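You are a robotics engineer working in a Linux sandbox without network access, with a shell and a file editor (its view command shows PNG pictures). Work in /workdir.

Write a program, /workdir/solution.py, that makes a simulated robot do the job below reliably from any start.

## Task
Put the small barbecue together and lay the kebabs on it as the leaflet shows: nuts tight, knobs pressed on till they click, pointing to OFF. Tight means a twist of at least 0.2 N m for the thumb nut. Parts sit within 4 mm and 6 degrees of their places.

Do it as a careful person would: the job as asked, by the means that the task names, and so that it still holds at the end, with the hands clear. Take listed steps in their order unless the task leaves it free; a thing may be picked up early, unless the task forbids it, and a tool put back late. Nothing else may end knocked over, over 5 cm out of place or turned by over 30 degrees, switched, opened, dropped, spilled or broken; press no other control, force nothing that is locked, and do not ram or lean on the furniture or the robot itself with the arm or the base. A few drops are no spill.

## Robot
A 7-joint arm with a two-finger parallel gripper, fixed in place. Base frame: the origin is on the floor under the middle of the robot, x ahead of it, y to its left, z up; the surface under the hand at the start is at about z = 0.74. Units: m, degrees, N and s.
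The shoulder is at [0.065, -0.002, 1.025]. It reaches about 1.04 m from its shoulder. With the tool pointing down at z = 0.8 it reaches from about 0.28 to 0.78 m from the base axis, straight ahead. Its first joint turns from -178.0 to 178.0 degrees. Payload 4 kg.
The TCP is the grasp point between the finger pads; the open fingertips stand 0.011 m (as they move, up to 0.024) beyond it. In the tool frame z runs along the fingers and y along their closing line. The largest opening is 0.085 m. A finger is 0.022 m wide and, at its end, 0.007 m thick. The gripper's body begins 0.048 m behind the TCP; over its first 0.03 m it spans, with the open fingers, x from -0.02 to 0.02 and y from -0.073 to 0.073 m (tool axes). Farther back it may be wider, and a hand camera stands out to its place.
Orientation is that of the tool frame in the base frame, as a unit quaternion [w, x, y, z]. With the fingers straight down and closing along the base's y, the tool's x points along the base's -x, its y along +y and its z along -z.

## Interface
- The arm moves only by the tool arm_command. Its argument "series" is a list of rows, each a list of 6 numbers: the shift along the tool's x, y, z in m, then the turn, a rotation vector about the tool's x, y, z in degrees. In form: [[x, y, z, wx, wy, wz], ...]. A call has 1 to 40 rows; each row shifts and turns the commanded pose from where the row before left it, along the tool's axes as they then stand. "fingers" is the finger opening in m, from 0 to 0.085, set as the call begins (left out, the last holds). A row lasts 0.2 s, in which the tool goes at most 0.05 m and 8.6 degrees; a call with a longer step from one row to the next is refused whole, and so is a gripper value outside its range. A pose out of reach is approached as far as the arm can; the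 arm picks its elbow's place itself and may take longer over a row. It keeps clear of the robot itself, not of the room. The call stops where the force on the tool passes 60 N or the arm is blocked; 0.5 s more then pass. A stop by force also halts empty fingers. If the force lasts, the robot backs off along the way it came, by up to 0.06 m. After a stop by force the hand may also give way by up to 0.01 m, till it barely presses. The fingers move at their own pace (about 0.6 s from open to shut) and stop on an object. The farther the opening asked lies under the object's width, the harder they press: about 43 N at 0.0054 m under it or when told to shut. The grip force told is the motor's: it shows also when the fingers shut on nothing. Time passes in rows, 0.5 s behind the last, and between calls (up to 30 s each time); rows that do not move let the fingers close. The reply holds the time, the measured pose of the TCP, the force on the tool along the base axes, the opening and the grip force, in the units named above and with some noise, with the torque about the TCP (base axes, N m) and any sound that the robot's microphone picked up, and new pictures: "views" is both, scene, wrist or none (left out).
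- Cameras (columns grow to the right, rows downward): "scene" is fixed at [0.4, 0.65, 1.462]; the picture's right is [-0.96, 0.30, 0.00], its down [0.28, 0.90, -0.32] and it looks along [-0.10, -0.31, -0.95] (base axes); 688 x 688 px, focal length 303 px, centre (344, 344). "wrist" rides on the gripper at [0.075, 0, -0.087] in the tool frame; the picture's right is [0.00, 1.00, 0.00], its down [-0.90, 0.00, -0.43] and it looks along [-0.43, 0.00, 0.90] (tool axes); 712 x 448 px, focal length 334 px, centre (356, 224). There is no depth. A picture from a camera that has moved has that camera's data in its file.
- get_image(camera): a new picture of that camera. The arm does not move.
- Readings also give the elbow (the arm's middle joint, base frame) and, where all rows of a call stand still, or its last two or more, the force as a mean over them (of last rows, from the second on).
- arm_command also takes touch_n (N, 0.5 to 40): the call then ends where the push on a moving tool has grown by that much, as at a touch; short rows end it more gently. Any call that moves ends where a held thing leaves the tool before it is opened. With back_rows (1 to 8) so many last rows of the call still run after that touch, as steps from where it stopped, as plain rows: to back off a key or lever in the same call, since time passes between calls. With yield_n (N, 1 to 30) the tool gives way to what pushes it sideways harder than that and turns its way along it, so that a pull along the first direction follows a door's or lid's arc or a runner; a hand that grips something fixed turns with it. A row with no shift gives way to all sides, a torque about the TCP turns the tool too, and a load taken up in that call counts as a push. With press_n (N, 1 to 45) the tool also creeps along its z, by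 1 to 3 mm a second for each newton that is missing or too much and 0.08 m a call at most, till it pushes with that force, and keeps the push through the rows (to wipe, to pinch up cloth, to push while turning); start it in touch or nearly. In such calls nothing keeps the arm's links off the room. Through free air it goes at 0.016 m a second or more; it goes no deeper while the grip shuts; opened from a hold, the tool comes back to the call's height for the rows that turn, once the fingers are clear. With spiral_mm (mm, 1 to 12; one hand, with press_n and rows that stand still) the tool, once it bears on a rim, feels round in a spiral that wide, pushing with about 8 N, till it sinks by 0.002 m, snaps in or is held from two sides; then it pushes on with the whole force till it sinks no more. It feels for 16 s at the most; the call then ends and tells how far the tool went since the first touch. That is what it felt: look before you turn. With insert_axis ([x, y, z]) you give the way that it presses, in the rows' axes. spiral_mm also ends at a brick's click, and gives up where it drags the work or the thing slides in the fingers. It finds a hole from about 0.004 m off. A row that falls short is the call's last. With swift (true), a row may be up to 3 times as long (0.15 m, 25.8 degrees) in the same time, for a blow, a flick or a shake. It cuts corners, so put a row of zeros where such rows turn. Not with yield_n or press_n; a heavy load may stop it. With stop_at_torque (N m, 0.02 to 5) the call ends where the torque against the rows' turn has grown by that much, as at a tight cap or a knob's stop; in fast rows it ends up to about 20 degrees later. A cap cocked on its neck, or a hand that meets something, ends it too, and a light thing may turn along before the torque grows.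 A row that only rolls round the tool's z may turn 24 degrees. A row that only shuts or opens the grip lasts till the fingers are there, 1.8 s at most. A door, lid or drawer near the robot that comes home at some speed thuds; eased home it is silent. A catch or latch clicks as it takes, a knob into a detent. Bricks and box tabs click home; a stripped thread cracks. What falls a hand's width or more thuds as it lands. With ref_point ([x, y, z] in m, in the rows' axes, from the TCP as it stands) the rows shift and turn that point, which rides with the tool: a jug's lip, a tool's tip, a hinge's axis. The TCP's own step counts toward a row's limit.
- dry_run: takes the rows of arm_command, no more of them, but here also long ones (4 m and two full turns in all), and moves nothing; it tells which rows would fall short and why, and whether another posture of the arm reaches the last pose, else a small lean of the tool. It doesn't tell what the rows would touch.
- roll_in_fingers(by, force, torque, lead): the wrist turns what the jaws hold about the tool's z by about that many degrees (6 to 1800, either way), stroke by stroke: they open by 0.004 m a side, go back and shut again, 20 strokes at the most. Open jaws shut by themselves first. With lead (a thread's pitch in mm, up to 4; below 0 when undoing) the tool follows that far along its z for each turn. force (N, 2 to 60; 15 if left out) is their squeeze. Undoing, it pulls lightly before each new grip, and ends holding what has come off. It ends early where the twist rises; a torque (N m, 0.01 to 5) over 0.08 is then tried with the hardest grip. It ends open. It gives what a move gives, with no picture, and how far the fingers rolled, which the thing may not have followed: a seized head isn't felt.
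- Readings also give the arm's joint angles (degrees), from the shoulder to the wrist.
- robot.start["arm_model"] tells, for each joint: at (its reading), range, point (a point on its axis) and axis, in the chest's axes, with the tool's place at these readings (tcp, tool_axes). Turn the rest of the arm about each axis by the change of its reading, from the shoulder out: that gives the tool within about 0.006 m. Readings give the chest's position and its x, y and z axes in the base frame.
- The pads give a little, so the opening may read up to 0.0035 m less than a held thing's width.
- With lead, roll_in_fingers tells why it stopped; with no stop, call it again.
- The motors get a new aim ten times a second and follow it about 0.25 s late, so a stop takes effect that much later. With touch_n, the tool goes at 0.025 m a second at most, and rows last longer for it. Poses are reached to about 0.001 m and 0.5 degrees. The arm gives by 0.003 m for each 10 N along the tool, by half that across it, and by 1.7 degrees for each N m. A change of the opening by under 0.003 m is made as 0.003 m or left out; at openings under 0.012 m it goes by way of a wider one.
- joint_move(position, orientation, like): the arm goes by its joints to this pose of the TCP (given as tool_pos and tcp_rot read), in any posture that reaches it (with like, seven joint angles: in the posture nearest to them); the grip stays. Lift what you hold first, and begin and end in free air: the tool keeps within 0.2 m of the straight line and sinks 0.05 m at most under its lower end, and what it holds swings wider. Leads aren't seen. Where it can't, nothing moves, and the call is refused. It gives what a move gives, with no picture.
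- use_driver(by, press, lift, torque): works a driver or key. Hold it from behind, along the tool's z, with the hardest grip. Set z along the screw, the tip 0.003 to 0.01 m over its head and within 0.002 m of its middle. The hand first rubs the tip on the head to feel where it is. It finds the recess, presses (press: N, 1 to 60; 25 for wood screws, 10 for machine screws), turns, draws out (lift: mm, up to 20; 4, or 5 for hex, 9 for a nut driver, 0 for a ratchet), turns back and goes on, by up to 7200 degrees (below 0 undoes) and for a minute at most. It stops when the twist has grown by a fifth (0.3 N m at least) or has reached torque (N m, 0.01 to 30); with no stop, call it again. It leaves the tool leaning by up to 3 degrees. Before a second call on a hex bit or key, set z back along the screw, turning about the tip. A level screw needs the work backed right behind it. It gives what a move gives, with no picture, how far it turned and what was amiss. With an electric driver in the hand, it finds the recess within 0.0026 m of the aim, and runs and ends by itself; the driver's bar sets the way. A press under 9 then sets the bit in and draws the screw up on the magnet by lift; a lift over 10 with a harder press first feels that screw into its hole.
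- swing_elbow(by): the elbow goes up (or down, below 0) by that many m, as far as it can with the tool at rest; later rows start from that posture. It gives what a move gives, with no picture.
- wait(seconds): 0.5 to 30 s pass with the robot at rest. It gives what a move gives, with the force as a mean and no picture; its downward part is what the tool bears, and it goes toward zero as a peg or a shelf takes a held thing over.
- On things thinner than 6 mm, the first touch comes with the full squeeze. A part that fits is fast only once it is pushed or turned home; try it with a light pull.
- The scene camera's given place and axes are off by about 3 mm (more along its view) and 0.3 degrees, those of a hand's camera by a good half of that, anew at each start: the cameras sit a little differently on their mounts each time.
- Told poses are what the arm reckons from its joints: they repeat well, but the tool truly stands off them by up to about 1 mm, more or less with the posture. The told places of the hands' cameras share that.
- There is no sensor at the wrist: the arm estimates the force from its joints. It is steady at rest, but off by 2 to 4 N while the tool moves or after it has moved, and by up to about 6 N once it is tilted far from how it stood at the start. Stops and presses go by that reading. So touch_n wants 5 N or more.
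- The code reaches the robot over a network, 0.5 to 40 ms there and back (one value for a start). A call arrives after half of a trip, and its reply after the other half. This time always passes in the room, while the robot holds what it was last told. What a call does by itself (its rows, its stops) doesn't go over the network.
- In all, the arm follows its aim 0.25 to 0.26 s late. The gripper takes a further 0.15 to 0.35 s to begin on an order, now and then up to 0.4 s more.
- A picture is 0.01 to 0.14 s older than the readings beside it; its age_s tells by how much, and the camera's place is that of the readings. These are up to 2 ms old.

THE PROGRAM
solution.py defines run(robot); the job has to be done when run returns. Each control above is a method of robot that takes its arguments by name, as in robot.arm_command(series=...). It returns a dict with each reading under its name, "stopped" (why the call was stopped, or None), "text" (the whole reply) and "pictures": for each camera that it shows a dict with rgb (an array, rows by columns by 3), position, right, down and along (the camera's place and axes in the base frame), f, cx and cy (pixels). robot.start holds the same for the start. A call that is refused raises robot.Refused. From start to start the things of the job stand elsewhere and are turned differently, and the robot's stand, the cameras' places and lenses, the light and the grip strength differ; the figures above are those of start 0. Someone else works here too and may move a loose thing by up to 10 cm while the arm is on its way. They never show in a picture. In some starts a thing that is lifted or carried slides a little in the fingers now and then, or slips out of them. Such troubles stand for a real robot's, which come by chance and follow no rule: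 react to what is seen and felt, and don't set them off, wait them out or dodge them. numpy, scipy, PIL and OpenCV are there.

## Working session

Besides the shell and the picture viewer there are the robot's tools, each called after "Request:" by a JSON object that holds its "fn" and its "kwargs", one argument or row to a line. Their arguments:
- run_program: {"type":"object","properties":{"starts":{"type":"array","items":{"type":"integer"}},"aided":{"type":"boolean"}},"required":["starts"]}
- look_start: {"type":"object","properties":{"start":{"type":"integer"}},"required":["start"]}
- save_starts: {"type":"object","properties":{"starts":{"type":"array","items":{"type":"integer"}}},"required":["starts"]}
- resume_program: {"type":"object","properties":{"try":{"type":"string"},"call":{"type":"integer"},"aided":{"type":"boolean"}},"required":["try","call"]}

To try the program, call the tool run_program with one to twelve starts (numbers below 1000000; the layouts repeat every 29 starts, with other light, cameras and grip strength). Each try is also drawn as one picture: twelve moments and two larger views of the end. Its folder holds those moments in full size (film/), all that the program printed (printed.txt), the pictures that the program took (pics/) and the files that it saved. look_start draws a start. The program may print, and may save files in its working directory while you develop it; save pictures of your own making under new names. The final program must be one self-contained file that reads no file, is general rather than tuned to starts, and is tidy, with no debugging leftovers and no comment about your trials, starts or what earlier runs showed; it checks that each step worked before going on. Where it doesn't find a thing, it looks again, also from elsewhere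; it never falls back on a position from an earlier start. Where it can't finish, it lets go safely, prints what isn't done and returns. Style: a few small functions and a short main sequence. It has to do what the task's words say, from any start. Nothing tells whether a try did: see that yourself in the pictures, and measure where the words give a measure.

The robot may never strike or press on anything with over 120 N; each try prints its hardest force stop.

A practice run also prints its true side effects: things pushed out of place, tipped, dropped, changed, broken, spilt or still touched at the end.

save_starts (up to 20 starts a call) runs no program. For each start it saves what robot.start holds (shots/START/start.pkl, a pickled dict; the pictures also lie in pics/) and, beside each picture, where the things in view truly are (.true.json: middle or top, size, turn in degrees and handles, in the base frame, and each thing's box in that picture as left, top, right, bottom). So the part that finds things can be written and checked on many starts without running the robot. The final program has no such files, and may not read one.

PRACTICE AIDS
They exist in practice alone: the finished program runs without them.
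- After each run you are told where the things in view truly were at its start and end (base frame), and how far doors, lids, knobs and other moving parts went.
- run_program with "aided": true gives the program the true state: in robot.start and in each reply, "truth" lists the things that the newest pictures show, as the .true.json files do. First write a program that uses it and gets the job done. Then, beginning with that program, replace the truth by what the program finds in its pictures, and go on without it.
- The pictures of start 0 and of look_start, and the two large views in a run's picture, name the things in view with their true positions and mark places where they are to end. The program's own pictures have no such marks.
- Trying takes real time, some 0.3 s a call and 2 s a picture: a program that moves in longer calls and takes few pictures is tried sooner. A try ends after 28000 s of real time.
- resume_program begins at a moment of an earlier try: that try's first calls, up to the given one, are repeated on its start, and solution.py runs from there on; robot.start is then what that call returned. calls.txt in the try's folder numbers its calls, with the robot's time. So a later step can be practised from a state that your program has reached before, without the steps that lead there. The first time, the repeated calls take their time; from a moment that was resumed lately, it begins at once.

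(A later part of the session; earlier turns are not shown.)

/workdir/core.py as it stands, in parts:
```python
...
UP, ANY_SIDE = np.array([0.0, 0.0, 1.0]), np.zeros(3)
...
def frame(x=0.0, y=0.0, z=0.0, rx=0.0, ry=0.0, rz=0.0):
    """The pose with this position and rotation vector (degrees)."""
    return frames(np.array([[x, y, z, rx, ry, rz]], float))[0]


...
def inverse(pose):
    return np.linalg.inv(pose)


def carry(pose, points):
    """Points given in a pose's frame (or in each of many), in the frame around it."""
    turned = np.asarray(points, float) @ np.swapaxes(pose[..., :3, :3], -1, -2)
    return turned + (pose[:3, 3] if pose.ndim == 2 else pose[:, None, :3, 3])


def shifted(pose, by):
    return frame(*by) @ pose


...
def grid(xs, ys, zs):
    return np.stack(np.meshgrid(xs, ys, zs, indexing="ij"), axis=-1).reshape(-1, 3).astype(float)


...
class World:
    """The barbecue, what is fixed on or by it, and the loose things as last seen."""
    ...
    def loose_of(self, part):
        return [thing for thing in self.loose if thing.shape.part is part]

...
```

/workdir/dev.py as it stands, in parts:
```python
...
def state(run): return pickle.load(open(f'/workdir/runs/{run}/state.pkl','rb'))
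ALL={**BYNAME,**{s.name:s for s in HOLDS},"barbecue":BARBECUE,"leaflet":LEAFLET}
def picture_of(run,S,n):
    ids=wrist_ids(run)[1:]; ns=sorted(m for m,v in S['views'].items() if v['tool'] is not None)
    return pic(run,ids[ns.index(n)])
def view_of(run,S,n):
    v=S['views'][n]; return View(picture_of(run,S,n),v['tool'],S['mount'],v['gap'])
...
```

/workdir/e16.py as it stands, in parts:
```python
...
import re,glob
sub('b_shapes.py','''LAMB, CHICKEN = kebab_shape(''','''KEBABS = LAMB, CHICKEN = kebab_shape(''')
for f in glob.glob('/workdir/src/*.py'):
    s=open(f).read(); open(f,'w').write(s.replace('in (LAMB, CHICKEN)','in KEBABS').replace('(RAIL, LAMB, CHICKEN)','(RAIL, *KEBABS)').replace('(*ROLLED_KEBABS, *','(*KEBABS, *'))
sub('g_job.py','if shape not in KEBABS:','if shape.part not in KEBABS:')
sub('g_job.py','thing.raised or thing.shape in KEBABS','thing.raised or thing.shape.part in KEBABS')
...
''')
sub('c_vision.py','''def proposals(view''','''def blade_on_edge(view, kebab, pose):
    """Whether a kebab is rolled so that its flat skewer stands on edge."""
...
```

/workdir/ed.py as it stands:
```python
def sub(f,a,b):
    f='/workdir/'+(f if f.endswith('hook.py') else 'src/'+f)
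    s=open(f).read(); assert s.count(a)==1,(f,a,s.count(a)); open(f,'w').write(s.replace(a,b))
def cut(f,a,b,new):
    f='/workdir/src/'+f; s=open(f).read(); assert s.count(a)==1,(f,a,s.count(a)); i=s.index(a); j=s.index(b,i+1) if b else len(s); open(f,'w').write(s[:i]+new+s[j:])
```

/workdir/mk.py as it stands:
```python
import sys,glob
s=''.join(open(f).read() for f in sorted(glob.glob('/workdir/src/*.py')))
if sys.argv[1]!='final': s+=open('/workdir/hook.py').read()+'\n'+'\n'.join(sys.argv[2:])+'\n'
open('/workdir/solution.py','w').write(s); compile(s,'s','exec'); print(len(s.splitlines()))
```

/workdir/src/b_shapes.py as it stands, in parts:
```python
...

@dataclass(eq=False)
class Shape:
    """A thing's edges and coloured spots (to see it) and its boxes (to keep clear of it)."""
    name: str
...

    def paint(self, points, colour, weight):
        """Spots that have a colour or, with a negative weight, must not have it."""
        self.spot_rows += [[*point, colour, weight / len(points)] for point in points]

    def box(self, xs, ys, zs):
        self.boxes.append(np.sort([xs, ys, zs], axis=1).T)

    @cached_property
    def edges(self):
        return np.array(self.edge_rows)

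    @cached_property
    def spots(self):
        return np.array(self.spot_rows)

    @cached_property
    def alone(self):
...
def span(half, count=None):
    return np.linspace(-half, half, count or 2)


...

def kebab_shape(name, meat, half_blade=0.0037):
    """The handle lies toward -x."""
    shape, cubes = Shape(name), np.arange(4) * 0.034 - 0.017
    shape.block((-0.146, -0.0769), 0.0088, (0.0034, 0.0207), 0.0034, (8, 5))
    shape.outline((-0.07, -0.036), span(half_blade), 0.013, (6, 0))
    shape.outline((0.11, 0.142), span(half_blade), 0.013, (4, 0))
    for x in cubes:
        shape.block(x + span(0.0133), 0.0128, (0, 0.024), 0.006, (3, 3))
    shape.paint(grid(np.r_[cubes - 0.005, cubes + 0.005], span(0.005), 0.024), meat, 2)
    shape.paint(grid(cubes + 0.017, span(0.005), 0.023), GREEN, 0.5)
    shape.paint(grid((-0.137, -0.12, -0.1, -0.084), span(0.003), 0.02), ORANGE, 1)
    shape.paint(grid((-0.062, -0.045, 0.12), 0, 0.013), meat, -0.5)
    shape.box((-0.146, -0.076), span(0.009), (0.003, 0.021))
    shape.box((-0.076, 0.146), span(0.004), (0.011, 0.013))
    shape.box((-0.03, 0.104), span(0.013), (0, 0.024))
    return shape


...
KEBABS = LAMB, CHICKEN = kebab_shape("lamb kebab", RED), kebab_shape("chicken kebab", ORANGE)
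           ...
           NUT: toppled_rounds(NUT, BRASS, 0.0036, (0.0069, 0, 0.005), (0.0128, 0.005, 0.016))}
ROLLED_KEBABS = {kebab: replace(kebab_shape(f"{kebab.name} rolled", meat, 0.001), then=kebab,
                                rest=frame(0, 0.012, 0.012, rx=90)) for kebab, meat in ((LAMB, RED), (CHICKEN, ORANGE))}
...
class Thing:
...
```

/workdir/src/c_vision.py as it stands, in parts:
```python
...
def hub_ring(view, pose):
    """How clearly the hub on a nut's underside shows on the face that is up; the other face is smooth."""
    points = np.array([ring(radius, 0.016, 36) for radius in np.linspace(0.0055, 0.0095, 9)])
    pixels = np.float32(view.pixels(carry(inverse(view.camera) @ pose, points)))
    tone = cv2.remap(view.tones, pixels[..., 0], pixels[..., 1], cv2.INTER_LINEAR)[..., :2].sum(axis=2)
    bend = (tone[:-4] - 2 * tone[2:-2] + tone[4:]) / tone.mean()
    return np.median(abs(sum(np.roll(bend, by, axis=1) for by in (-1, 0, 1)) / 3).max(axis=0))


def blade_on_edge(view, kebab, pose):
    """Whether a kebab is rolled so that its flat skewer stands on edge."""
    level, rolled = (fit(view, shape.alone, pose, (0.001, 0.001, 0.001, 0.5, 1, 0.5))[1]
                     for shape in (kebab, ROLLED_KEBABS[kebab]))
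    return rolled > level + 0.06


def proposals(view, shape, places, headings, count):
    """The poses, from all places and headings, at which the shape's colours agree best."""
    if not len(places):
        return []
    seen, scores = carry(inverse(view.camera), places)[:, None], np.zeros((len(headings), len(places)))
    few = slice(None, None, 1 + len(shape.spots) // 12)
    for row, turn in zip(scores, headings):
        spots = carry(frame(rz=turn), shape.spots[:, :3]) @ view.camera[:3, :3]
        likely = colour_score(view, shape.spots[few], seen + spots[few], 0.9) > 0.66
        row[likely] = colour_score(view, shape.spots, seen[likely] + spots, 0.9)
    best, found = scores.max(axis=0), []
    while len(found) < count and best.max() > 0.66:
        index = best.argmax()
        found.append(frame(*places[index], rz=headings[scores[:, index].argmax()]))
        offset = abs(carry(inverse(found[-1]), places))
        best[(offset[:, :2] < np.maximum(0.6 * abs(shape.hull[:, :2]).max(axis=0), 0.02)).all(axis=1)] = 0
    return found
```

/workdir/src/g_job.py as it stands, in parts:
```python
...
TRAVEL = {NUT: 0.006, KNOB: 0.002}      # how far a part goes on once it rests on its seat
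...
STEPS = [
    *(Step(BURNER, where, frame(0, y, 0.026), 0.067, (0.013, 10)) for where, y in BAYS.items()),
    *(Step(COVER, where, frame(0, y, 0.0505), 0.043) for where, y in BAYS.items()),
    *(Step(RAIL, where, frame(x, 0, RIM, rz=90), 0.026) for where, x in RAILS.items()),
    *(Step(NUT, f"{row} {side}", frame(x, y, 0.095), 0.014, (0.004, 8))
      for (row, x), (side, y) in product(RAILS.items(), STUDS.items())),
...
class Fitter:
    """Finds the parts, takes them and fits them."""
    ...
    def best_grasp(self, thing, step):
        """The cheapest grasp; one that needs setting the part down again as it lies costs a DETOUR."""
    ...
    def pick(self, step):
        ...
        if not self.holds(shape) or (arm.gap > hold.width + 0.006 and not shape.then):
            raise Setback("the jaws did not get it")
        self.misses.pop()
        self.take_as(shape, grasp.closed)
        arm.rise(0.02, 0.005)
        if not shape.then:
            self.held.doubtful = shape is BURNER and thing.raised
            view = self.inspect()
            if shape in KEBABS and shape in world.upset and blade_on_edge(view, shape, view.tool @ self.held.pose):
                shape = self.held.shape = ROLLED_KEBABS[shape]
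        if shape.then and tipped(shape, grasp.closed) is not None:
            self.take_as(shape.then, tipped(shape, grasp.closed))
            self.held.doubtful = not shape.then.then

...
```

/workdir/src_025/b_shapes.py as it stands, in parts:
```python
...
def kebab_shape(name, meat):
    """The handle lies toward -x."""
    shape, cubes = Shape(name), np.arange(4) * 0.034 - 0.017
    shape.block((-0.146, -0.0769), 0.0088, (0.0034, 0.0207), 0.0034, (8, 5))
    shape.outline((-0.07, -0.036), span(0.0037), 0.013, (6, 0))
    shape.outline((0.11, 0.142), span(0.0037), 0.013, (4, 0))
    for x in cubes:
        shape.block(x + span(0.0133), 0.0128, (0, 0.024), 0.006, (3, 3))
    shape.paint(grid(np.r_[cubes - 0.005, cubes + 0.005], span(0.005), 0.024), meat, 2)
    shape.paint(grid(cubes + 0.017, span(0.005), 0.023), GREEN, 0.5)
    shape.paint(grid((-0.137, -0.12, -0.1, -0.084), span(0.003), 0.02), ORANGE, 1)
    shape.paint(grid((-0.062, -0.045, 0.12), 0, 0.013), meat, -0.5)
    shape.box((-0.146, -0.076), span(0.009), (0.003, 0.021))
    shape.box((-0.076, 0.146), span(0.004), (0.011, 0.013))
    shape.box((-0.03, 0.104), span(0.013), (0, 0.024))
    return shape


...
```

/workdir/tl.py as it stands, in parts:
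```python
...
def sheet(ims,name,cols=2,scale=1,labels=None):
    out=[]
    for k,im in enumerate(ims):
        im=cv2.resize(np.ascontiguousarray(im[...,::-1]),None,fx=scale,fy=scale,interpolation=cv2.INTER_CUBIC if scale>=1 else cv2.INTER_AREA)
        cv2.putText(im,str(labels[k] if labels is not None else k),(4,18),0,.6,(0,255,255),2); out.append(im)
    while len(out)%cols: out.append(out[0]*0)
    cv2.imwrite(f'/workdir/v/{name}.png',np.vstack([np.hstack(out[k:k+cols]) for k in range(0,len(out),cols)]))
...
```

View /workdir/v/a.png

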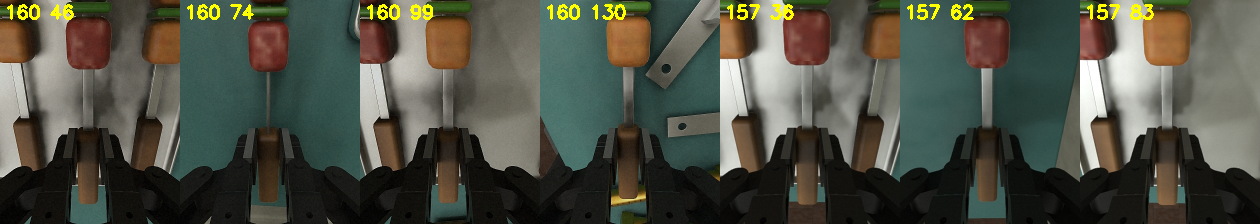

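```bash
cd /workdir && cat > e17.py <<'EOF'
from ed import *
cut('c_vision.py','def blade_on_edge','def proposals','''def blade_on_edge(view, pose):
    """Whether a kebab is rolled so that its flat skewer shows its narrow side."""
    points = grid(np.linspace(-0.068, -0.04, 15), span(0.008, 33), 0.013).reshape(15, 33, 3)
    tone = np.median(view.tones_at(carry(pose, points)), axis=0)
    slope = np.linalg.norm(tone[2:] - tone[:-2], axis=1)
    narrow, wide = (np.minimum(slope[:-width], slope[width:]).max() for width in (4, 15))
    return narrow > 2.6 * wide


''')
sub('c_vision.py','''    pixels = np.float32(view.pixels(carry(inverse(view.camera) @ pose, points)))
    tone = cv2.remap(view.tones, pixels[..., 0], pixels[..., 1], cv2.INTER_LINEAR)[..., :2].sum(axis=2)
''','''    tone = view.tones_at(carry(pose, points))[..., :2].sum(axis=2)
''')
sub('c_vision.py','''    @cached_property
    def shown(self):''','''    def tones_at(self, points):
        pixels = np.float32(self.pixels(carry(inverse(self.camera), points)))
        return cv2.remap(self.tones, pixels[..., 0], pixels[..., 1], cv2.INTER_LINEAR)

    @cached_property
    def shown(self):''')
sub('g_job.py','blade_on_edge(view, shape, view.tool','blade_on_edge(view, view.tool')
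sub('b_shapes.py',', half_blade=0.0037','')
sub('b_shapes.py','''(-0.07, -0.036), span(half_blade)''','''(-0.07, -0.036), span(0.0037)''')
sub('b_shapes.py','''(0.11, 0.142), span(half_blade)''','''(0.11, 0.142), span(0.0037)''')
cut('b_shapes.py','ROLLED_KEBABS =','\n\n@dataclass','''ROLLED_KEBABS = {kebab: replace(kebab, name=f"{kebab.name} rolled", rest=frame(0, 0.012, 0.012, rx=90), then=kebab)
                 for kebab in KEBABS}
''')
EOF
python3 e17.py; cat > t39.py <<'EOF'
from dev import *
for run in ['026_start168','026_start170','027_start160']:
    S=state(run); print(run,[(n,int(blade_on_edge(v:=view_of(run,S,n),v.camera@p))) for n,a,p,q,sp,g in S['fits'] if 'kebab' in a and sp[4]==3 and sp[0]==.001 and S['views'][n]['tool'][2,3]<.83])
# every layout: grasp + seat costs for each step with the two-way clearance
seen={}
for d in sorted(glob.glob('runs/0[12]*/state.pkl'),reverse=True):
    run=d.split('/')[1]; k=int(run.split('start')[1])%29
    if k not in seen and int(run[:3])>=14 and state(run).get('first'): seen[k]=run
for k,run in sorted(seen.items()):
    S=state(run); w=World(); w.barbecue=S['barbecue']
    w.fixed=[Thing(ALL[a],p) for a,p in S['first'][:2]]; w.loose=[Thing(ALL[a],p) for a,p in S['first'][2:]]
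    f=Fitter.__new__(Fitter); f.world=w; f.misses=[]; o=[]; t0=time.time()
    for s in STEPS:
        c,t=min(((f.best_grasp(t,s)[0],t) for t in w.loose_of(s.shape)),key=lambda x:x[0],default=(-1,None))
        o.append('%.0f'%c)
        if t: w.loose.remove(t)
        w.fixed.append(Thing(s.shape,w.barbecue@shifted(s.seat,-TRAVEL.get(s.shape,0)*UP)))
    print(k,' '.join(o),'| %.0fs'%(time.time()-t0))
EOF
python3 t39.py
```

```text
026_start168 [(704, 0), (726, 0), (753, 0), (783, 0), (814, 0), (838, 0), (870, 0), (893, 0)]
026_start170 [(809, 0), (841, 1), (907, 1), (937, 0), (965, 1), (998, 0), (1028, 0), (1055, 0), (1085, 0)]
027_start160 [(46, 0), (74, 1), (99, 0), (130, 0)]
0 0 5 2 3 1 1 1 1 1 1 1 2 2 3 2 3 | 11s
1 0 1 0 3 1 1 0 1 1 2 2 32 2 2 2 3 | 10s
2 0 0 0 2 1 1 0 1 1 2 1 4 2 3 2 3 | 10s
3 0 0 0 1 1 5 0 0 1 1 2 17 2 3 2 3 | 10s
4 0 0 1 4 1 1 0 1 1 1 1 35 2 3 2 3 | 8s
5 0 0 1 0 3 5 0 1 4 5 1 3 2 3 2 3 | 7s
6 1 2 0 6 1 1 0 0 1 6 2 7 2 3 2 3 | 6s
7 0 1 3 4 1 3 1 1 1 4 2 27 2 2 2 3 | 9s
8 0 1 0 1 1 4 0 0 1 2 3 4 2 3 2 3 | 11s
9 0 0 1 1 1 1 0 0 1 2 2 31 3 3 3 3 | 7s
10 0 0 2 0 1 3 0 1 2 2 1 2 2 3 2 3 | 6s
11 0 1 0 6 1 1 1 1 2 8 1 31 3 6 3 12 | 7s
12 0 0 1 4 1 9 1 4 5 10 2 4 2 3 2 3 | 8s
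13 0 1 1 4 1 1 0 1 2 2 1 3 2 3 2 3 | 8s
14 0 1 0 2 1 1 0 0 2 inf 1 2 2 9 2 6 | 7s
15 0 0 0 35 1 2 0 1 1 2 1 3 2 3 2 3 | 10s
16 0 0 0 5 2 2 1 1 3 3 9 12 2 3 2 3 | 11s
17 0 2 0 9 1 1 0 0 1 1 2 6 2 3 2 3 | 16s
18 0 0 0 8 1 1 0 1 1 4 2 7 2 11 2 2 | 6s
19 0 3 1 1 1 1 0 0 1 1 2 2 2 3 2 3 | 8s
20 0 0 0 2 1 1 0 0 1 1 3 4 2 3 2 3 | 11s
21 0 0 0 2 1 3 0 0 0 -1 1 6 2 3 2 3 | 7s
22 0 0 0 1 1 1 1 1 1 2 5 31 2 3 2 3 | 9s
23 0 1 0 4 2 2 1 1 1 5 2 4 2 3 2 6 | 8s
24 1 1 1 0 1 1 0 0 1 4 1 7 2 3 2 3 | 8s
25 0 8 0 4 1 3 0 0 0 1 1 37 2 2 2 3 | 7s
26 2 0 17 40 12 18 2 1 2 5 1 2 2 3 2 3 | 6s
27 0 1 1 8 1 1 0 1 1 6 1 6 2 3 2 3 | 11s
28 0 0 0 5 1 2 0 1 1 1 1 34 2 3 2 3 | 8s
```

```bash
cd /workdir && cp -r src src_028 && python3 mk.py dev '_state["limit"]=6500'
```

```text
1994
```

Request:
{"fn": "run_program", "kwargs": {
  "starts": [192,195,196,199,200,204,206,207,210,212,214,217]
}}

```text
start 192: the program ran to its end; ended at 1484 s after 516 calls; force stops 0; side effects: none; picture: runs/028_start192/film.png
truly, at the start (base frame, m): burner tube middle [0.037, 0.598, 0.75], turned -42.0 degrees; flame cover middle [0.299, 0.658, 0.754], turned -25.0 degrees; burner tube middle [0.189, 0.49, 0.75], turned -42.0 degrees; flame cover middle [0.475, 0.585, 0.754], turned -136.0 degrees; skewer rail middle [0.018, 0.699, 0.755], turned 59.0 degrees; skewer rail middle [0.121, 0.596, 0.755], turned 48.0 degrees; lamb kebab middle [0.754, 0.051, 0.756], turned -62.0 degrees; lamb kebab middle [0.706, 0.143, 0.756], turned -62.0 degrees; chicken kebab middle [0.778, 0.005, 0.756], turned -62.0 degrees; chicken kebab middle [0.73, 0.097, 0.756], turned -62.0 degrees; gas knob middle [0.658, 0.276, 0.75], turned 52.0 degrees; gas knob middle [0.344, 0.203, 0.75],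 turned 106.0 degrees; thumb nut middle [0.162, 0.37, 0.748], turned -176.0 degrees; thumb nut middle [0.251, 0.296, 0.748], turned -56.0 degrees; thumb nut middle [0.685, 0.397, 0.748], turned 152.0 degrees; thumb nut middle [0.475, 0.14, 0.748], turned -124.0 degrees
truly, at the end (base frame, m): flame cover middle [0.406, 0.415, 0.804], turned -44.0 degrees; flame cover middle [0.495, 0.33, 0.804], turned 136.0 degrees; skewer rail middle [0.516, 0.439, 0.84], turned -44.0 degrees; skewer rail middle [0.385, 0.305, 0.84], turned -44.0 degrees; lamb kebab middle [0.373, 0.4, 0.844], turned -44.0 degrees; lamb kebab middle [0.408, 0.365, 0.844], turned -44.0 degrees; chicken kebab middle [0.48, 0.295, 0.844], turned -45.0 degrees; chicken kebab middle [0.444, 0.33, 0.844], turned -44.0 degrees; gas knob middle [0.309, 0.317, 0.793], turned -45.0 degrees; gas knob middle [0.398, 0.23, 0.793], turned -44.0 degrees; thumb nut middle [0.287, 0.402, 0.837], turned -162.0 degrees; thumb nut middle [0.484, 0.209, 0.837], turned -113.0 degrees; thumb nut middle [0.614, 0.342, 0.837], turned 125.0 degrees; thumb nut middle [0.417, 0.535, 0.837], turned -80.0 degrees
sim 1484.1 real 2199 cpu 55 MB 259

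start 195: the program ran to its end; ended at 1438 s after 473 calls; force stops 0; side effects: none; picture: runs/028_start195/film.png
truly, at the start (base frame, m): burner tube middle [0.109, 0.55, 0.75], turned -37.0 degrees; flame cover middle [0.281, 0.664, 0.754], turned -56.0 degrees; burner tube middle [0.149, 0.505, 0.75], turned -50.0 degrees; flame cover middle [0.393, 0.631, 0.754], turned -54.0 degrees; skewer rail middle [0.088, 0.764, 0.755], turned -143.0 degrees; skewer rail middle [0.144, 0.704, 0.755], turned 27.0 degrees; lamb kebab middle [0.706, 0.018, 0.756], turned -57.0 degrees; lamb kebab middle [0.65, 0.105, 0.756], turned -57.0 degrees; chicken kebab middle [0.734, -0.026, 0.756], turned -57.0 degrees; chicken kebab middle [0.678, 0.062, 0.756], turned -57.0 degrees; gas knob middle [0.199, 0.361, 0.75], turned 99.0 degrees; gas knob middle [0.288, 0.234, 0.75], turned -175.0 degrees; thumb nut middle [0.46, 0.112, 0.748], turned -5.0 degrees; thumb nut middle [0.223, 0.465, 0.748], turned 127.0 degrees; thumb nut middle [0.551, 0.134, 0.748], turned 159.0 degrees; thumb nut middle [0.621, 0.205, 0.748], turned 95.0 degrees
truly, at the end (base frame, m): flame cover middle [0.406, 0.419, 0.804], turned -52.0 degrees; flame cover middle [0.482, 0.321, 0.804], turned -52.0 degrees; skewer rail middle [0.37, 0.312, 0.84], turned -52.0 degrees; skewer rail middle [0.516, 0.427, 0.84], turned 128.0 degrees; lamb kebab middle [0.371, 0.408, 0.844], turned -52.0 degrees; lamb kebab middle [0.402, 0.37, 0.844], turned -52.0 degrees; chicken kebab middle [0.463, 0.29, 0.844], turned -52.0 degrees; chicken kebab middle [0.432, 0.329, 0.844], turned -52.0 degrees; gas knob middle [0.297, 0.334, 0.793], turned -51.0 degrees; gas knob middle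 [0.373, 0.236, 0.793], turned -52.0 degrees; thumb nut middle [0.432, 0.536, 0.837], turned 29.0 degrees; thumb nut middle [0.456, 0.204, 0.837], turned 126.0 degrees; thumb nut middle [0.602, 0.319, 0.837], turned 154.0 degrees; thumb nut middle [0.286, 0.421, 0.837], turned 162.0 degrees
sim 1437.7 real 2154 cpu 62 MB 258

start 196: the program ran to its end; ended at 1492 s after 487 calls; force stops 0; side effects: none; picture: runs/028_start196/film.png
truly, at the start (base frame, m): burner tube middle [0.313, 0.376, 0.75], turned 95.0 degrees; flame cover middle [0.592, 0.423, 0.754], turned -80.0 degrees; burner tube middle [0.389, 0.259, 0.75], turned 170.0 degrees; flame cover middle [0.549, 0.321, 0.754], turned -74.0 degrees; skewer rail middle [0.414, 0.507, 0.755], turned 12.0 degrees; skewer rail middle [0.414, 0.457, 0.755], turned 12.0 degrees; lamb kebab middle [0.6, -0.308, 0.756], turned -83.0 degrees; lamb kebab middle [0.587, -0.204, 0.756], turned -83.0 degrees; chicken kebab middle [0.606, -0.359, 0.756], turned -83.0 degrees; chicken kebab middle [0.593, -0.256, 0.756], turned -83.0 degrees; gas knob middle [0.7, 0.085, 0.75], turned -144.0 degrees; gas knob middle [0.705, -0.092, 0.75], turned 118.0 degrees; thumb nut middle [0.277, 0.284, 0.748], turned -69.0 degrees; thumb nut middle [0.489, 0.608, 0.748], turned -60.0 degrees; thumb nut middle [0.386, -0.129, 0.748], turned -151.0 degrees; thumb nut middle [0.688, -0.441, 0.748], turned 165.0 degrees
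truly, at the end (base frame, m): flame cover middle [0.536, 0.135, 0.804], turned -78.0 degrees; flame cover middle [0.562, 0.014, 0.804], turned -78.0 degrees; skewer rail middle [0.458, 0.054, 0.84], turned -78.0 degrees; skewer rail middle [0.639, 0.095, 0.84], turned -77.0 degrees; lamb kebab middle [0.499, 0.14, 0.844], turned -77.0 degrees; lamb kebab middle [0.509, 0.092, 0.844], turned -77.0 degrees; chicken kebab middle [0.531, -0.006, 0.844], turned -77.0 degrees; chicken kebab middle [0.52, 0.043, 0.844], turned -77.0 degrees; gas knob middle [0.427, -0.016, 0.793], turned -79.0 degrees; gas knob middle [0.4, 0.105, 0.793], turned -79.0 degrees; thumb nut middle [0.609, 0.229, 0.837], turned -91.0 degrees; thumb nut middle [0.427, 0.189, 0.837], turned -80.0 degrees; thumb nut middle [0.669, -0.04, 0.837], turned -155.0 degrees; thumb nut middle [0.487, -0.081, 0.837], turned 165.0 degrees; kebab tray middle [0.596, -0.282, 0.746], turned -83.0 degrees
sim 1491.6 real 2246 cpu 67 MB 258

start 199: the program ran to its end; ended at 1560 s after 556 calls; force stops 0; side effects: none; picture: runs/028_start199/film.png
truly, at the start (base frame, m): burner tube middle [0.12, 0.533, 0.75], turned 153.0 degrees; flame cover middle [0.224, 0.697, 0.754], turned -50.0 degrees; burner tube middle [-0.013, 0.808, 0.75], turned 123.0 degrees; flame cover middle [0.309, 0.646, 0.754], turned -53.0 degrees; skewer rail middle [0.081, 0.74, 0.755], turned 38.0 degrees; skewer rail middle [0.139, 0.71, 0.755], turned 35.0 degrees; lamb kebab middle [0.703, 0.08, 0.756], turned -60.0 degrees; lamb kebab middle [0.651, 0.17, 0.756], turned -60.0 degrees; chicken kebab middle [0.729, 0.035, 0.756], turned -60.0 degrees; chicken kebab middle [0.677, 0.125, 0.756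], turned -60.0 degrees; gas knob middle [0.233, 0.291, 0.75], turned -47.0 degrees; gas knob middle [0.559, 0.446, 0.75], turned 36.0 degrees; thumb nut middle [0.178, 0.358, 0.748], turned -140.0 degrees; thumb nut middle [0.128, 0.402, 0.748], turned -152.0 degrees; thumb nut middle [0.615, 0.409, 0.748], turned 115.0 degrees; thumb nut middle [0.604, 0.262, 0.748], turned 13.0 degrees
truly, at the end (base frame, m): flame cover middle [0.358, 0.46, 0.804], turned -50.0 degrees; flame cover middle [0.438, 0.365, 0.804], turned -50.0 degrees; skewer rail middle [0.326, 0.352, 0.84], turned 130.0 degrees; skewer rail middle [0.468, 0.471, 0.84], turned 130.0 degrees; lamb kebab middle [0.323, 0.447, 0.844], turned -50.0 degrees; lamb kebab middle [0.354, 0.408, 0.844], turned -50.0 degrees; chicken kebab middle [0.419, 0.333, 0.844], turned -50.0 degrees; chicken kebab middle [0.386, 0.37, 0.844], turned -50.0 degrees; gas knob middle [0.252, 0.37, 0.793], turned -50.0 degrees; gas knob middle [0.331, 0.276, 0.793], turned -49.0 degrees; thumb nut middle [0.415, 0.246, 0.837], turned 157.0 degrees; thumb nut middle [0.237, 0.458, 0.837], turned -162.0 degrees; thumb nut middle [0.557, 0.366, 0.837], turned 79.0 degrees; thumb nut middle [0.379, 0.577, 0.837], turned 50.0 degrees
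flame cover, right: stopped in row 9: the held thing left the tool; the commanded pose is now the measured one
sim 1560.2 real 2269 cpu 72 MB 260

start 200: the program ran to its end; ended at 1739 s after 694 calls; force stops 0; side effects: none; picture: runs/028_start200/film.png
truly, at the start (base frame, m): burner tube middle [0.478, 0.547, 0.75], turned -83.0 degrees; flame cover middle [0.77, 0.561, 0.754], turned -97.0 degrees; burner tube middle [0.486, 0.503, 0.75], turned -83.0 degrees; flame cover middle [0.591, 0.444, 0.754], turned 107.0 degrees; skewer rail middle [0.577, 0.736, 0.755], turned 165.0 degrees; skewer rail middle [0.644, 0.625, 0.755], turned 4.0 degrees; lamb kebab middle [0.71, -0.224, 0.756], turned -81.0 degrees; lamb kebab middle [0.693, -0.122, 0.756], turned -81.0 degrees; chicken kebab middle [0.718, -0.276, 0.756], turned -81.0 degrees; chicken kebab middle [0.701, -0.173, 0.756], turned -81.0 degrees; gas knob middle [0.549, 0.019, 0.75], turned -173.0 degrees; gas knob middle [0.721, -0.011, 0.75], turned -75.0 degrees; thumb nut middle [0.457, 0.289, 0.748], turned 41.0 degrees; thumb nut middle [0.463, 0.376, 0.748], turned 59.0 degrees; thumb nut middle [0.48, 0.084, 0.748], turned 151.0 degrees; thumb nut middle [0.477, 0.177, 0.748], turned 80.0 degrees
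truly, at the end (base frame, m): flame cover middle [0.655, 0.293, 0.804], turned -82.0 degrees; flame cover middle [0.671, 0.17, 0.804], turned 98.0 degrees; skewer rail middle [0.569, 0.219, 0.84], turned -82.0 degrees; skewer rail middle [0.754, 0.243, 0.84], turned 98.0 degrees; lamb kebab middle [0.619, 0.301, 0.844], turned -82.0 degrees; lamb kebab middle [0.625, 0.251, 0.844], turned -82.0 degrees; chicken kebab middle [0.637, 0.153, 0.844], turned -82.0 degrees; chicken kebab middle [0.631, 0.201, 0.844], turned -83.0 degrees; gas knob middle [0.533, 0.151, 0.793], turned -82.0 degrees; gas knob middle [0.517, 0.274, 0.793], turned -83.0 degrees; thumb nut middle [0.552, 0.356, 0.837], turned 80.0 degrees; thumb nut middle [0.736, 0.38, 0.837], turned 72.0 degrees; thumb nut middle [0.772, 0.106, 0.837], turned -169.0 degrees; thumb nut middle [0.588, 0.082, 0.837], turned 106.0 degrees
flame cover, right: it is no longer where it was
thumb nut, back right: it slipped out of the jaws
sim 1738.8 real 2481 cpu 62 MB 260

start 204: the program ran to its end; ended at 1446 s after 484 calls; force stops 0; side effects: none; picture: runs/028_start204/film.png
truly, at the start (base frame, m): burner tube middle [0.175, 0.489, 0.75], turned -65.0 degrees; flame cover middle [0.346, 0.625, 0.754], turned -55.0 degrees; burner tube middle [0.26, 0.437, 0.75], turned -21.0 degrees; flame cover middle [0.412, 0.548, 0.754], turned -79.0 degrees; skewer rail middle [0.17, 0.639, 0.755], turned 37.0 degrees; skewer rail middle [0.168, 0.571, 0.755], turned 37.0 degrees; lamb kebab middle [0.675, -0.099, 0.756], turned -79.0 degrees; lamb kebab middle [0.654, 0.003, 0.756], turned -79.0 degrees; chicken kebab middle [0.685, -0.15, 0.756], turned -79.0 degrees; chicken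 kebab middle [0.664, -0.048, 0.756], turned -79.0 degrees; gas knob middle [0.543, 0.097, 0.75], turned -177.0 degrees; gas knob middle [0.343, 0.111, 0.75], turned -163.0 degrees; thumb nut middle [0.212, 0.323, 0.748], turned -157.0 degrees; thumb nut middle [0.646, 0.161, 0.748], turned 7.0 degrees; thumb nut middle [0.442, 0.059, 0.748], turned 156.0 degrees; kebab tray middle [0.669, -0.073, 0.746], turned -79.0 degrees
truly, at the end (base frame, m): flame cover middle [0.42, 0.351, 0.804], turned -55.0 degrees; flame cover middle [0.492, 0.25, 0.804], turned -55.0 degrees; skewer rail middle [0.38, 0.247, 0.84], turned 125.0 degrees; skewer rail middle [0.531, 0.354, 0.84], turned 125.0 degrees; lamb kebab middle [0.385, 0.341, 0.844], turned -55.0 degrees; lamb kebab middle [0.413, 0.3, 0.844], turned -55.0 degrees; chicken kebab middle [0.471, 0.22, 0.844], turned -55.0 degrees; chicken kebab middle [0.442, 0.26, 0.844], turned -55.0 degrees; gas knob middle [0.307, 0.271, 0.793], turned -56.0 degrees; gas knob middle [0.379, 0.17, 0.793], turned -53.0 degrees; thumb nut middle [0.459, 0.134, 0.837], turned -141.0 degrees; thumb nut middle [0.3, 0.359, 0.837], turned 148.0 degrees; thumb nut middle [0.611, 0.241, 0.837], turned 2.0 degrees
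thumb nut, back right: it is no longer where it was
sim 1445.7 real 2139 cpu 67 MB 261

start 206: the program ran to its end; ended at 1650 s after 591 calls; force stops 0; side effects: none; picture: runs/028_start206/film.png
truly, at the start (base frame, m): burner tube middle [0.057, 0.541, 0.75], turned -35.0 degrees; flame cover middle [0.208, 0.68, 0.754], turned -42.0 degrees; burner tube middle [0.095, 0.506, 0.75], turned -46.0 degrees; flame cover middle [0.344, 0.687, 0.754], turned 128.0 degrees; skewer rail middle [0.081, 0.693, 0.755], turned -122.0 degrees; skewer rail middle [-0.019, 0.796, 0.755], turned 44.0 degrees; lamb kebab middle [0.663, 0.088, 0.756], turned -60.0 degrees; lamb kebab middle [0.611, 0.177, 0.756], turned -60.0 degrees; chicken kebab middle [0.69, 0.043, 0.756], turned -60.0 degrees; chicken kebab middle [0.637, 0.132, 0.756], turned -60.0 degrees; gas knob middle [0.379, 0.168, 0.75], turned 174.0 degrees; gas knob middle [0.291, 0.2, 0.75], turned -151.0 degrees; thumb nut middle [0.171, 0.317, 0.748], turned 178.0 degrees; thumb nut middle [0.133, 0.421, 0.748], turned -127.0 degrees; thumb nut middle [0.6, 0.402, 0.748], turned -148.0 degrees; thumb nut middle [0.481, 0.214, 0.748], turned -141.0 degrees
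truly, at the end (base frame, m): flame cover middle [0.334, 0.448, 0.804], turned -46.0 degrees; flame cover middle [0.421, 0.36, 0.804], turned 134.0 degrees; skewer rail middle [0.443, 0.469, 0.84], turned -46.0 degrees; skewer rail middle [0.31, 0.339, 0.84], turned 135.0 degrees; lamb kebab middle [0.3, 0.433, 0.844], turned -46.0 degrees; lamb kebab middle [0.334, 0.397, 0.844], turned -46.0 degrees; chicken kebab middle [0.404, 0.326, 0.844], turned -46.0 degrees; chicken kebab middle [0.369, 0.362, 0.844], turned -46.0 degrees; gas knob middle [0.235, 0.352, 0.793], turned -46.0 degrees; gas knob middle [0.321, 0.263, 0.793], turned -46.0 degrees; thumb nut middle [0.407, 0.24, 0.837], turned 121.0 degrees; thumb nut middle [0.54, 0.37, 0.837], turned 170.0 degrees; thumb nut middle [0.347, 0.568, 0.837], turned -99.0 degrees; thumb nut middle [0.214, 0.437, 0.837], turned -38.0 degrees
burner tube, right: stopped in row 10: the held thing left the tool; the commanded pose is now the measured one
sim 1649.7 real 2406 cpu 75 MB 260

start 207: the program ran to its end; ended at 1868 s after 715 calls; force stops 0; side effects: none; picture: runs/028_start207/film.png
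truly, at the start (base frame, m): burner tube middle [0.48, 0.269, 0.75], turned -93.0 degrees; flame cover middle [0.669, 0.28, 0.754], turned -90.0 degrees; burner tube middle [0.551, 0.512, 0.75], turned -63.0 degrees; flame cover middle [0.599, 0.191, 0.754], turned 104.0 degrees; skewer rail middle [0.541, 0.426, 0.755], turned 0.0 degrees; skewer rail middle [0.681, 0.344, 0.755], turned -3.0 degrees; lamb kebab middle [0.574, -0.492, 0.756], turned -103.0 degrees; lamb kebab middle [0.598, -0.39, 0.756], turned -103.0 degrees; chicken kebab middle [0.562, -0.542, 0.756], turned -103.0 degrees; chicken kebab middle [0.586, -0.441, 0.756], turned -103.0 degrees; gas knob middle [0.39, -0.072, 0.75], turned -12.0 degrees; gas knob middle [0.587, -0.271, 0.75], turned -148.0 degrees; thumb nut middle [0.368, 0.082, 0.748], turned -61.0 degrees; thumb nut middle [0.365, 0.197, 0.748], turned 109.0 degrees; thumb nut middle [0.378, -0.265, 0.748], turned -46.0 degrees; thumb nut middle [0.74, -0.016, 0.748], turned -53.0 degrees
truly, at the end (base frame, m): flame cover middle [0.586, 0.023, 0.804], turned -93.0 degrees; flame cover middle [0.581, -0.1, 0.804], turned 87.0 degrees; skewer rail middle [0.49, -0.034, 0.84], turned -93.0 degrees; skewer rail middle [0.675, -0.043, 0.84], turned -93.0 degrees; lamb kebab middle [0.552, 0.037, 0.844], turned -93.0 degrees; lamb kebab middle [0.55, -0.012, 0.844], turned -93.0 degrees; chicken kebab middle [0.545, -0.112, 0.844], turned -93.0 degrees; chicken kebab middle [0.547, -0.063, 0.844], turned -93.0 degrees; gas knob middle [0.442, -0.094, 0.793], turned -92.0 degrees; gas knob middle [0.448, 0.03, 0.793], turned -93.0 degrees; thumb nut middle [0.496, 0.104, 0.837], turned -33.0 degrees; thumb nut middle [0.682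, 0.095, 0.837], turned 102.0 degrees; thumb nut middle [0.483, -0.172, 0.837], turned -27.0 degrees; thumb nut middle [0.669, -0.181, 0.837], turned -97.0 degrees
burner tube, left: stopped in row 8: the held thing left the tool; the commanded pose is now the measured one
burner tube, left: it is no longer where it was
flame cover, right: it does not go into its seat
thumb nut, back left: stopped in row 8: the held thing left the tool; the commanded pose is now the measured one
thumb nut, front left: stopped in row 5: the held thing left the tool; the commanded pose is now the measured one
sim 1868.0 real 2660 cpu 109 MB 266

start 210: the program ran to its end; ended at 1486 s after 490 calls; force stops 0; side effects: none; picture: runs/028_start210/film.png
truly, at the start (base frame, m): burner tube middle [0.207, 0.597, 0.75], turned -53.0 degrees; flame cover middle [0.27, 0.778, 0.754], turned -46.0 degrees; burner tube middle [0.295, 0.576, 0.75], turned -48.0 degrees; flame cover middle [0.486, 0.647, 0.754], turned -75.0 degrees; skewer rail middle [0.105, 0.785, 0.755], turned -139.0 degrees; skewer rail middle [0.203, 0.645, 0.755], turned 35.0 degrees; lamb kebab middle [0.739, 0.004, 0.756], turned -69.0 degrees; lamb kebab middle [0.702, 0.101, 0.756], turned -69.0 degrees; chicken kebab middle [0.758, -0.045, 0.756], turned -69.0 degrees; chicken kebab middle [0.721, 0.052, 0.756], turned -69.0 degrees; gas knob middle [0.416, 0.16, 0.75], turned 16.0 degrees; gas knob middle [0.344, 0.224, 0.75], turned -144.0 degrees; thumb nut middle [0.364, 0.548, 0.748], turned -59.0 degrees; thumb nut middle [0.244, 0.394, 0.748], turned -139.0 degrees; thumb nut middle [0.686, 0.374, 0.748], turned -160.0 degrees; thumb nut middle [0.529, 0.127, 0.748],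 turned 149.0 degrees
truly, at the end (base frame, m): flame cover middle [0.517, 0.323, 0.804], turned -55.0 degrees; flame cover middle [0.446, 0.424, 0.804], turned -55.0 degrees; skewer rail middle [0.405, 0.32, 0.84], turned -55.0 degrees; skewer rail middle [0.557, 0.426, 0.84], turned 125.0 degrees; lamb kebab middle [0.41, 0.414, 0.844], turned -55.0 degrees; lamb kebab middle [0.438, 0.374, 0.844], turned -55.0 degrees; chicken kebab middle [0.497, 0.292, 0.844], turned -55.0 degrees; chicken kebab middle [0.468, 0.333, 0.844], turned -55.0 degrees; gas knob middle [0.332, 0.344, 0.793], turned -54.0 degrees; gas knob middle [0.404, 0.242, 0.793], turned -56.0 degrees; thumb nut middle [0.636, 0.313, 0.837], turned 174.0 degrees; thumb nut middle [0.325, 0.432, 0.837], turned -46.0 degrees; thumb nut middle [0.484, 0.206, 0.837], turned 140.0 degrees; thumb nut middle [0.477, 0.539, 0.837], turned -121.0 degrees
sim 1486.1 real 2201 cpu 59 MB 260

start 212: the program ran to its end; ended at 1521 s after 539 calls; force stops 0; side effects: none; picture: runs/028_start212/film.png
truly, at the start (base frame, m): burner tube middle [0.063, 0.563, 0.75], turned 155.0 degrees; flame cover middle [0.289, 0.568, 0.754], turned -48.0 degrees; burner tube middle [0.197, 0.402, 0.75], turned -58.0 degrees; flame cover middle [0.403, 0.546, 0.754], turned -64.0 degrees; skewer rail middle [0.052, 0.671, 0.755], turned 39.0 degrees; skewer rail middle [0.183, 0.563, 0.755], turned 43.0 degrees; lamb kebab middle [0.711, -0.047, 0.756], turned -25.0 degrees; lamb kebab middle [0.617, -0.003, 0.756], turned -25.0 degrees; chicken kebab middle [0.758, -0.07, 0.756], turned -25.0 degrees; chicken kebab middle [0.664, -0.025, 0.756], turned -25.0 degrees; gas knob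 middle [0.433, 0.023, 0.75], turned -28.0 degrees; gas knob middle [0.37, 0.09, 0.75], turned 26.0 degrees; thumb nut middle [0.135, 0.431, 0.748], turned -169.0 degrees; thumb nut middle [0.291, 0.156, 0.748], turned 37.0 degrees; thumb nut middle [0.707, 0.279, 0.748], turned -113.0 degrees; thumb nut middle [0.646, 0.306, 0.748], turned 111.0 degrees
truly, at the end (base frame, m): flame cover middle [0.41, 0.335, 0.804], turned -49.0 degrees; flame cover middle [0.491, 0.243, 0.804], turned -49.0 degrees; skewer rail middle [0.38, 0.227, 0.84], turned -49.0 degrees; skewer rail middle [0.521, 0.35, 0.84], turned -49.0 degrees; lamb kebab middle [0.376, 0.323, 0.844], turned -49.0 degrees; lamb kebab middle [0.409, 0.286, 0.844], turned -49.0 degrees; chicken kebab middle [0.473, 0.21, 0.844], turned -49.0 degrees; chicken kebab middle [0.441, 0.248, 0.844], turned -49.0 degrees; gas knob middle [0.306, 0.246, 0.793], turned -48.0 degrees; gas knob middle [0.387, 0.152, 0.793], turned -47.0 degrees; thumb nut middle [0.611, 0.246, 0.837], turned 106.0 degrees; thumb nut middle [0.471, 0.124, 0.837], turned -23.0 degrees; thumb nut middle [0.43, 0.454, 0.837], turned -72.0 degrees; thumb nut middle [0.29, 0.332, 0.837], turned 148.0 degrees
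burner tube, right: it is no longer where it was
sim 1520.8 real 2235 cpu 71 MB 260

start 214: the program ran to its end; ended at 1441 s after 474 calls; force stops 0; side effects: none; picture: runs/028_start214/film.png
truly, at the start (base frame, m): burner tube middle [0.402, 0.149, 0.75], turned -89.0 degrees; flame cover middle [0.612, 0.111, 0.754], turned -86.0 degrees; burner tube middle [0.394, 0.068, 0.75], turned -96.0 degrees; flame cover middle [0.727, -0.043, 0.754], turned 15.0 degrees; skewer rail middle [0.618, 0.347, 0.755], turned 168.0 degrees; skewer rail middle [0.614, 0.246, 0.755], turned 2.0 degrees; lamb kebab middle [0.599, -0.558, 0.756], turned -72.0 degrees; lamb kebab middle [0.567, -0.459, 0.756], turned -72.0 degrees; chicken kebab middle [0.615, -0.608, 0.756], turned -72.0 degrees; chicken kebab middle [0.583, -0.509, 0.756], turned -72.0 degrees; gas knob middle [0.386, -0.365, 0.75], turned -42.0 degrees; gas knob middle [0.721, -0.278, 0.75], turned -150.0 degrees; thumb nut middle [0.407, -0.02, 0.748], turned -64.0 degrees; thumb nut middle [0.443, -0.35, 0.748], turned 177.0 degrees; thumb nut middle [0.36, -0.182, 0.748], turned -123.0 degrees
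truly, at the end (base frame, m): flame cover middle [0.557, -0.09, 0.804], turned -84.0 degrees; flame cover middle [0.569, -0.213, 0.804], turned 96.0 degrees; skewer rail middle [0.471, -0.161, 0.84], turned 96.0 degrees; skewer rail middle [0.655, -0.142, 0.84], turned -84.0 degrees; lamb kebab middle [0.528, -0.13, 0.844], turned -84.0 degrees; lamb kebab middle [0.522, -0.08, 0.844], turned -84.0 degrees; chicken kebab middle [0.537, -0.23, 0.844], turned -84.0 degrees; chicken kebab middle [0.531, -0.18, 0.844], turned -84.0 degrees; gas knob middle [0.419, -0.104, 0.793], turned -85.0 degrees; gas knob middle [0.432, -0.227, 0.793], turned -86.0 degrees; thumb nut middle [0.484, -0.298, 0.837], turned -73.0 degrees; thumb nut middle [0.641, -0.005, 0.837], turned 124.0 degrees; thumb nut middle [0.669, -0.28, 0.837], turned 171.0 degrees; thumb nut middle [0.456, -0.024, 0.837], turned -180.0 degrees
sim 1441.2 real 2106 cpu 57 MB 256

start 217: the program ran to its end; ended at 1462 s after 490 calls; force stops 0; side effects: none; picture: runs/028_start217/film.png
truly, at the start (base frame, m): burner tube middle [0.226, 0.385, 0.75], turned -48.0 degrees; flame cover middle [0.391, 0.459, 0.754], turned -73.0 degrees; burner tube middle [0.271, 0.299, 0.75], turned -91.0 degrees; flame cover middle [0.502, 0.407, 0.754], turned -71.0 degrees; skewer rail middle [0.277, 0.628, 0.755], turned 39.0 degrees; skewer rail middle [0.254, 0.484, 0.755], turned -147.0 degrees; lamb kebab middle [0.79, -0.203, 0.756], turned -50.0 degrees; lamb kebab middle [0.724, -0.123, 0.756], turned -50.0 degrees; chicken kebab middle [0.824, -0.242, 0.756], turned -50.0 degrees; chicken kebab middle [0.757, -0.163, 0.756], turned -50.0 degrees; gas knob middle [0.442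, -0.157, 0.75], turned -76.0 degrees; gas knob middle [0.551, -0.107, 0.75], turned 124.0 degrees; thumb nut middle [0.365, 0.348, 0.748], turned 63.0 degrees; thumb nut middle [0.303, 0.081, 0.748], turned -124.0 degrees; thumb nut middle [0.443, -0.042, 0.748], turned -156.0 degrees; thumb nut middle [0.723, 0.158, 0.748], turned -69.0 degrees
truly, at the end (base frame, m): flame cover middle [0.473, 0.202, 0.804], turned -60.0 degrees; flame cover middle [0.536, 0.096, 0.804], turned -59.0 degrees; skewer rail middle [0.585, 0.197, 0.84], turned -59.0 degrees; skewer rail middle [0.425, 0.102, 0.84], turned 121.0 degrees; lamb kebab middle [0.438, 0.196, 0.844], turned -59.0 degrees; lamb kebab middle [0.463, 0.154, 0.844], turned -59.0 degrees; chicken kebab middle [0.514, 0.068, 0.844], turned -59.0 degrees; chicken kebab middle [0.487, 0.111, 0.844], turned -59.0 degrees; gas knob middle [0.355, 0.133, 0.793], turned -59.0 degrees; gas knob middle [0.418, 0.026, 0.793], turned -60.0 degrees; thumb nut middle [0.515, 0.315, 0.837], turned 60.0 degrees; thumb nut middle [0.355, 0.221, 0.837], turned -97.0 degrees; thumb nut middle [0.495, -0.017, 0.837], turned 171.0 degrees; thumb nut middle [0.655, 0.078, 0.837], turned -86.0 degrees
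thumb nut, front right: it lay cornered and had to be slid into the open
sim 1461.8 real 2201 cpu 66 MB 259
```

```bash
cd /workdir; for r in runs/028*; do echo -n "${r##*t}:$(grep -c "rose to the torque" $r/log.txt)/$(grep -c snap $r/log.txt) "; done; echo; grep -h "rose to the torque" runs/028_start207/log.txt | head -1 | cut -c150-420; cat > t40.py <<'EOF'
from dev import *
import re
ims=[];labs=[]
for run in ('028_start206','028_start207','028_start200'):
    S=state(run); L=open(f'runs/{run}/log.txt').read()
    for what in ('right burner tube','outer right chicken kebab'):
        n=int(re.findall(r'confirm '+what+r'\n.*?fit (\d+)',L)[-1]); ims.append(picture_of(run,S,n)['rgb']); labs.append(run[-3:]+' %d'%n)
sheet(ims[:4],'a',2,1,labs)
EOF
python3 t40.py
```

```text
192:4/2 195:4/2 196:4/2 199:4/2 200:4/2 204:4/2 206:4/2 207:4/2 210:4/2 212:4/2 214:4/2 217:4/2 
1, 57.5, -0.4, 69.8, -14.7] fingers rolled: 367.0 strokes: 5 stopped: the twist at the wrist rose to the torque asked for
```

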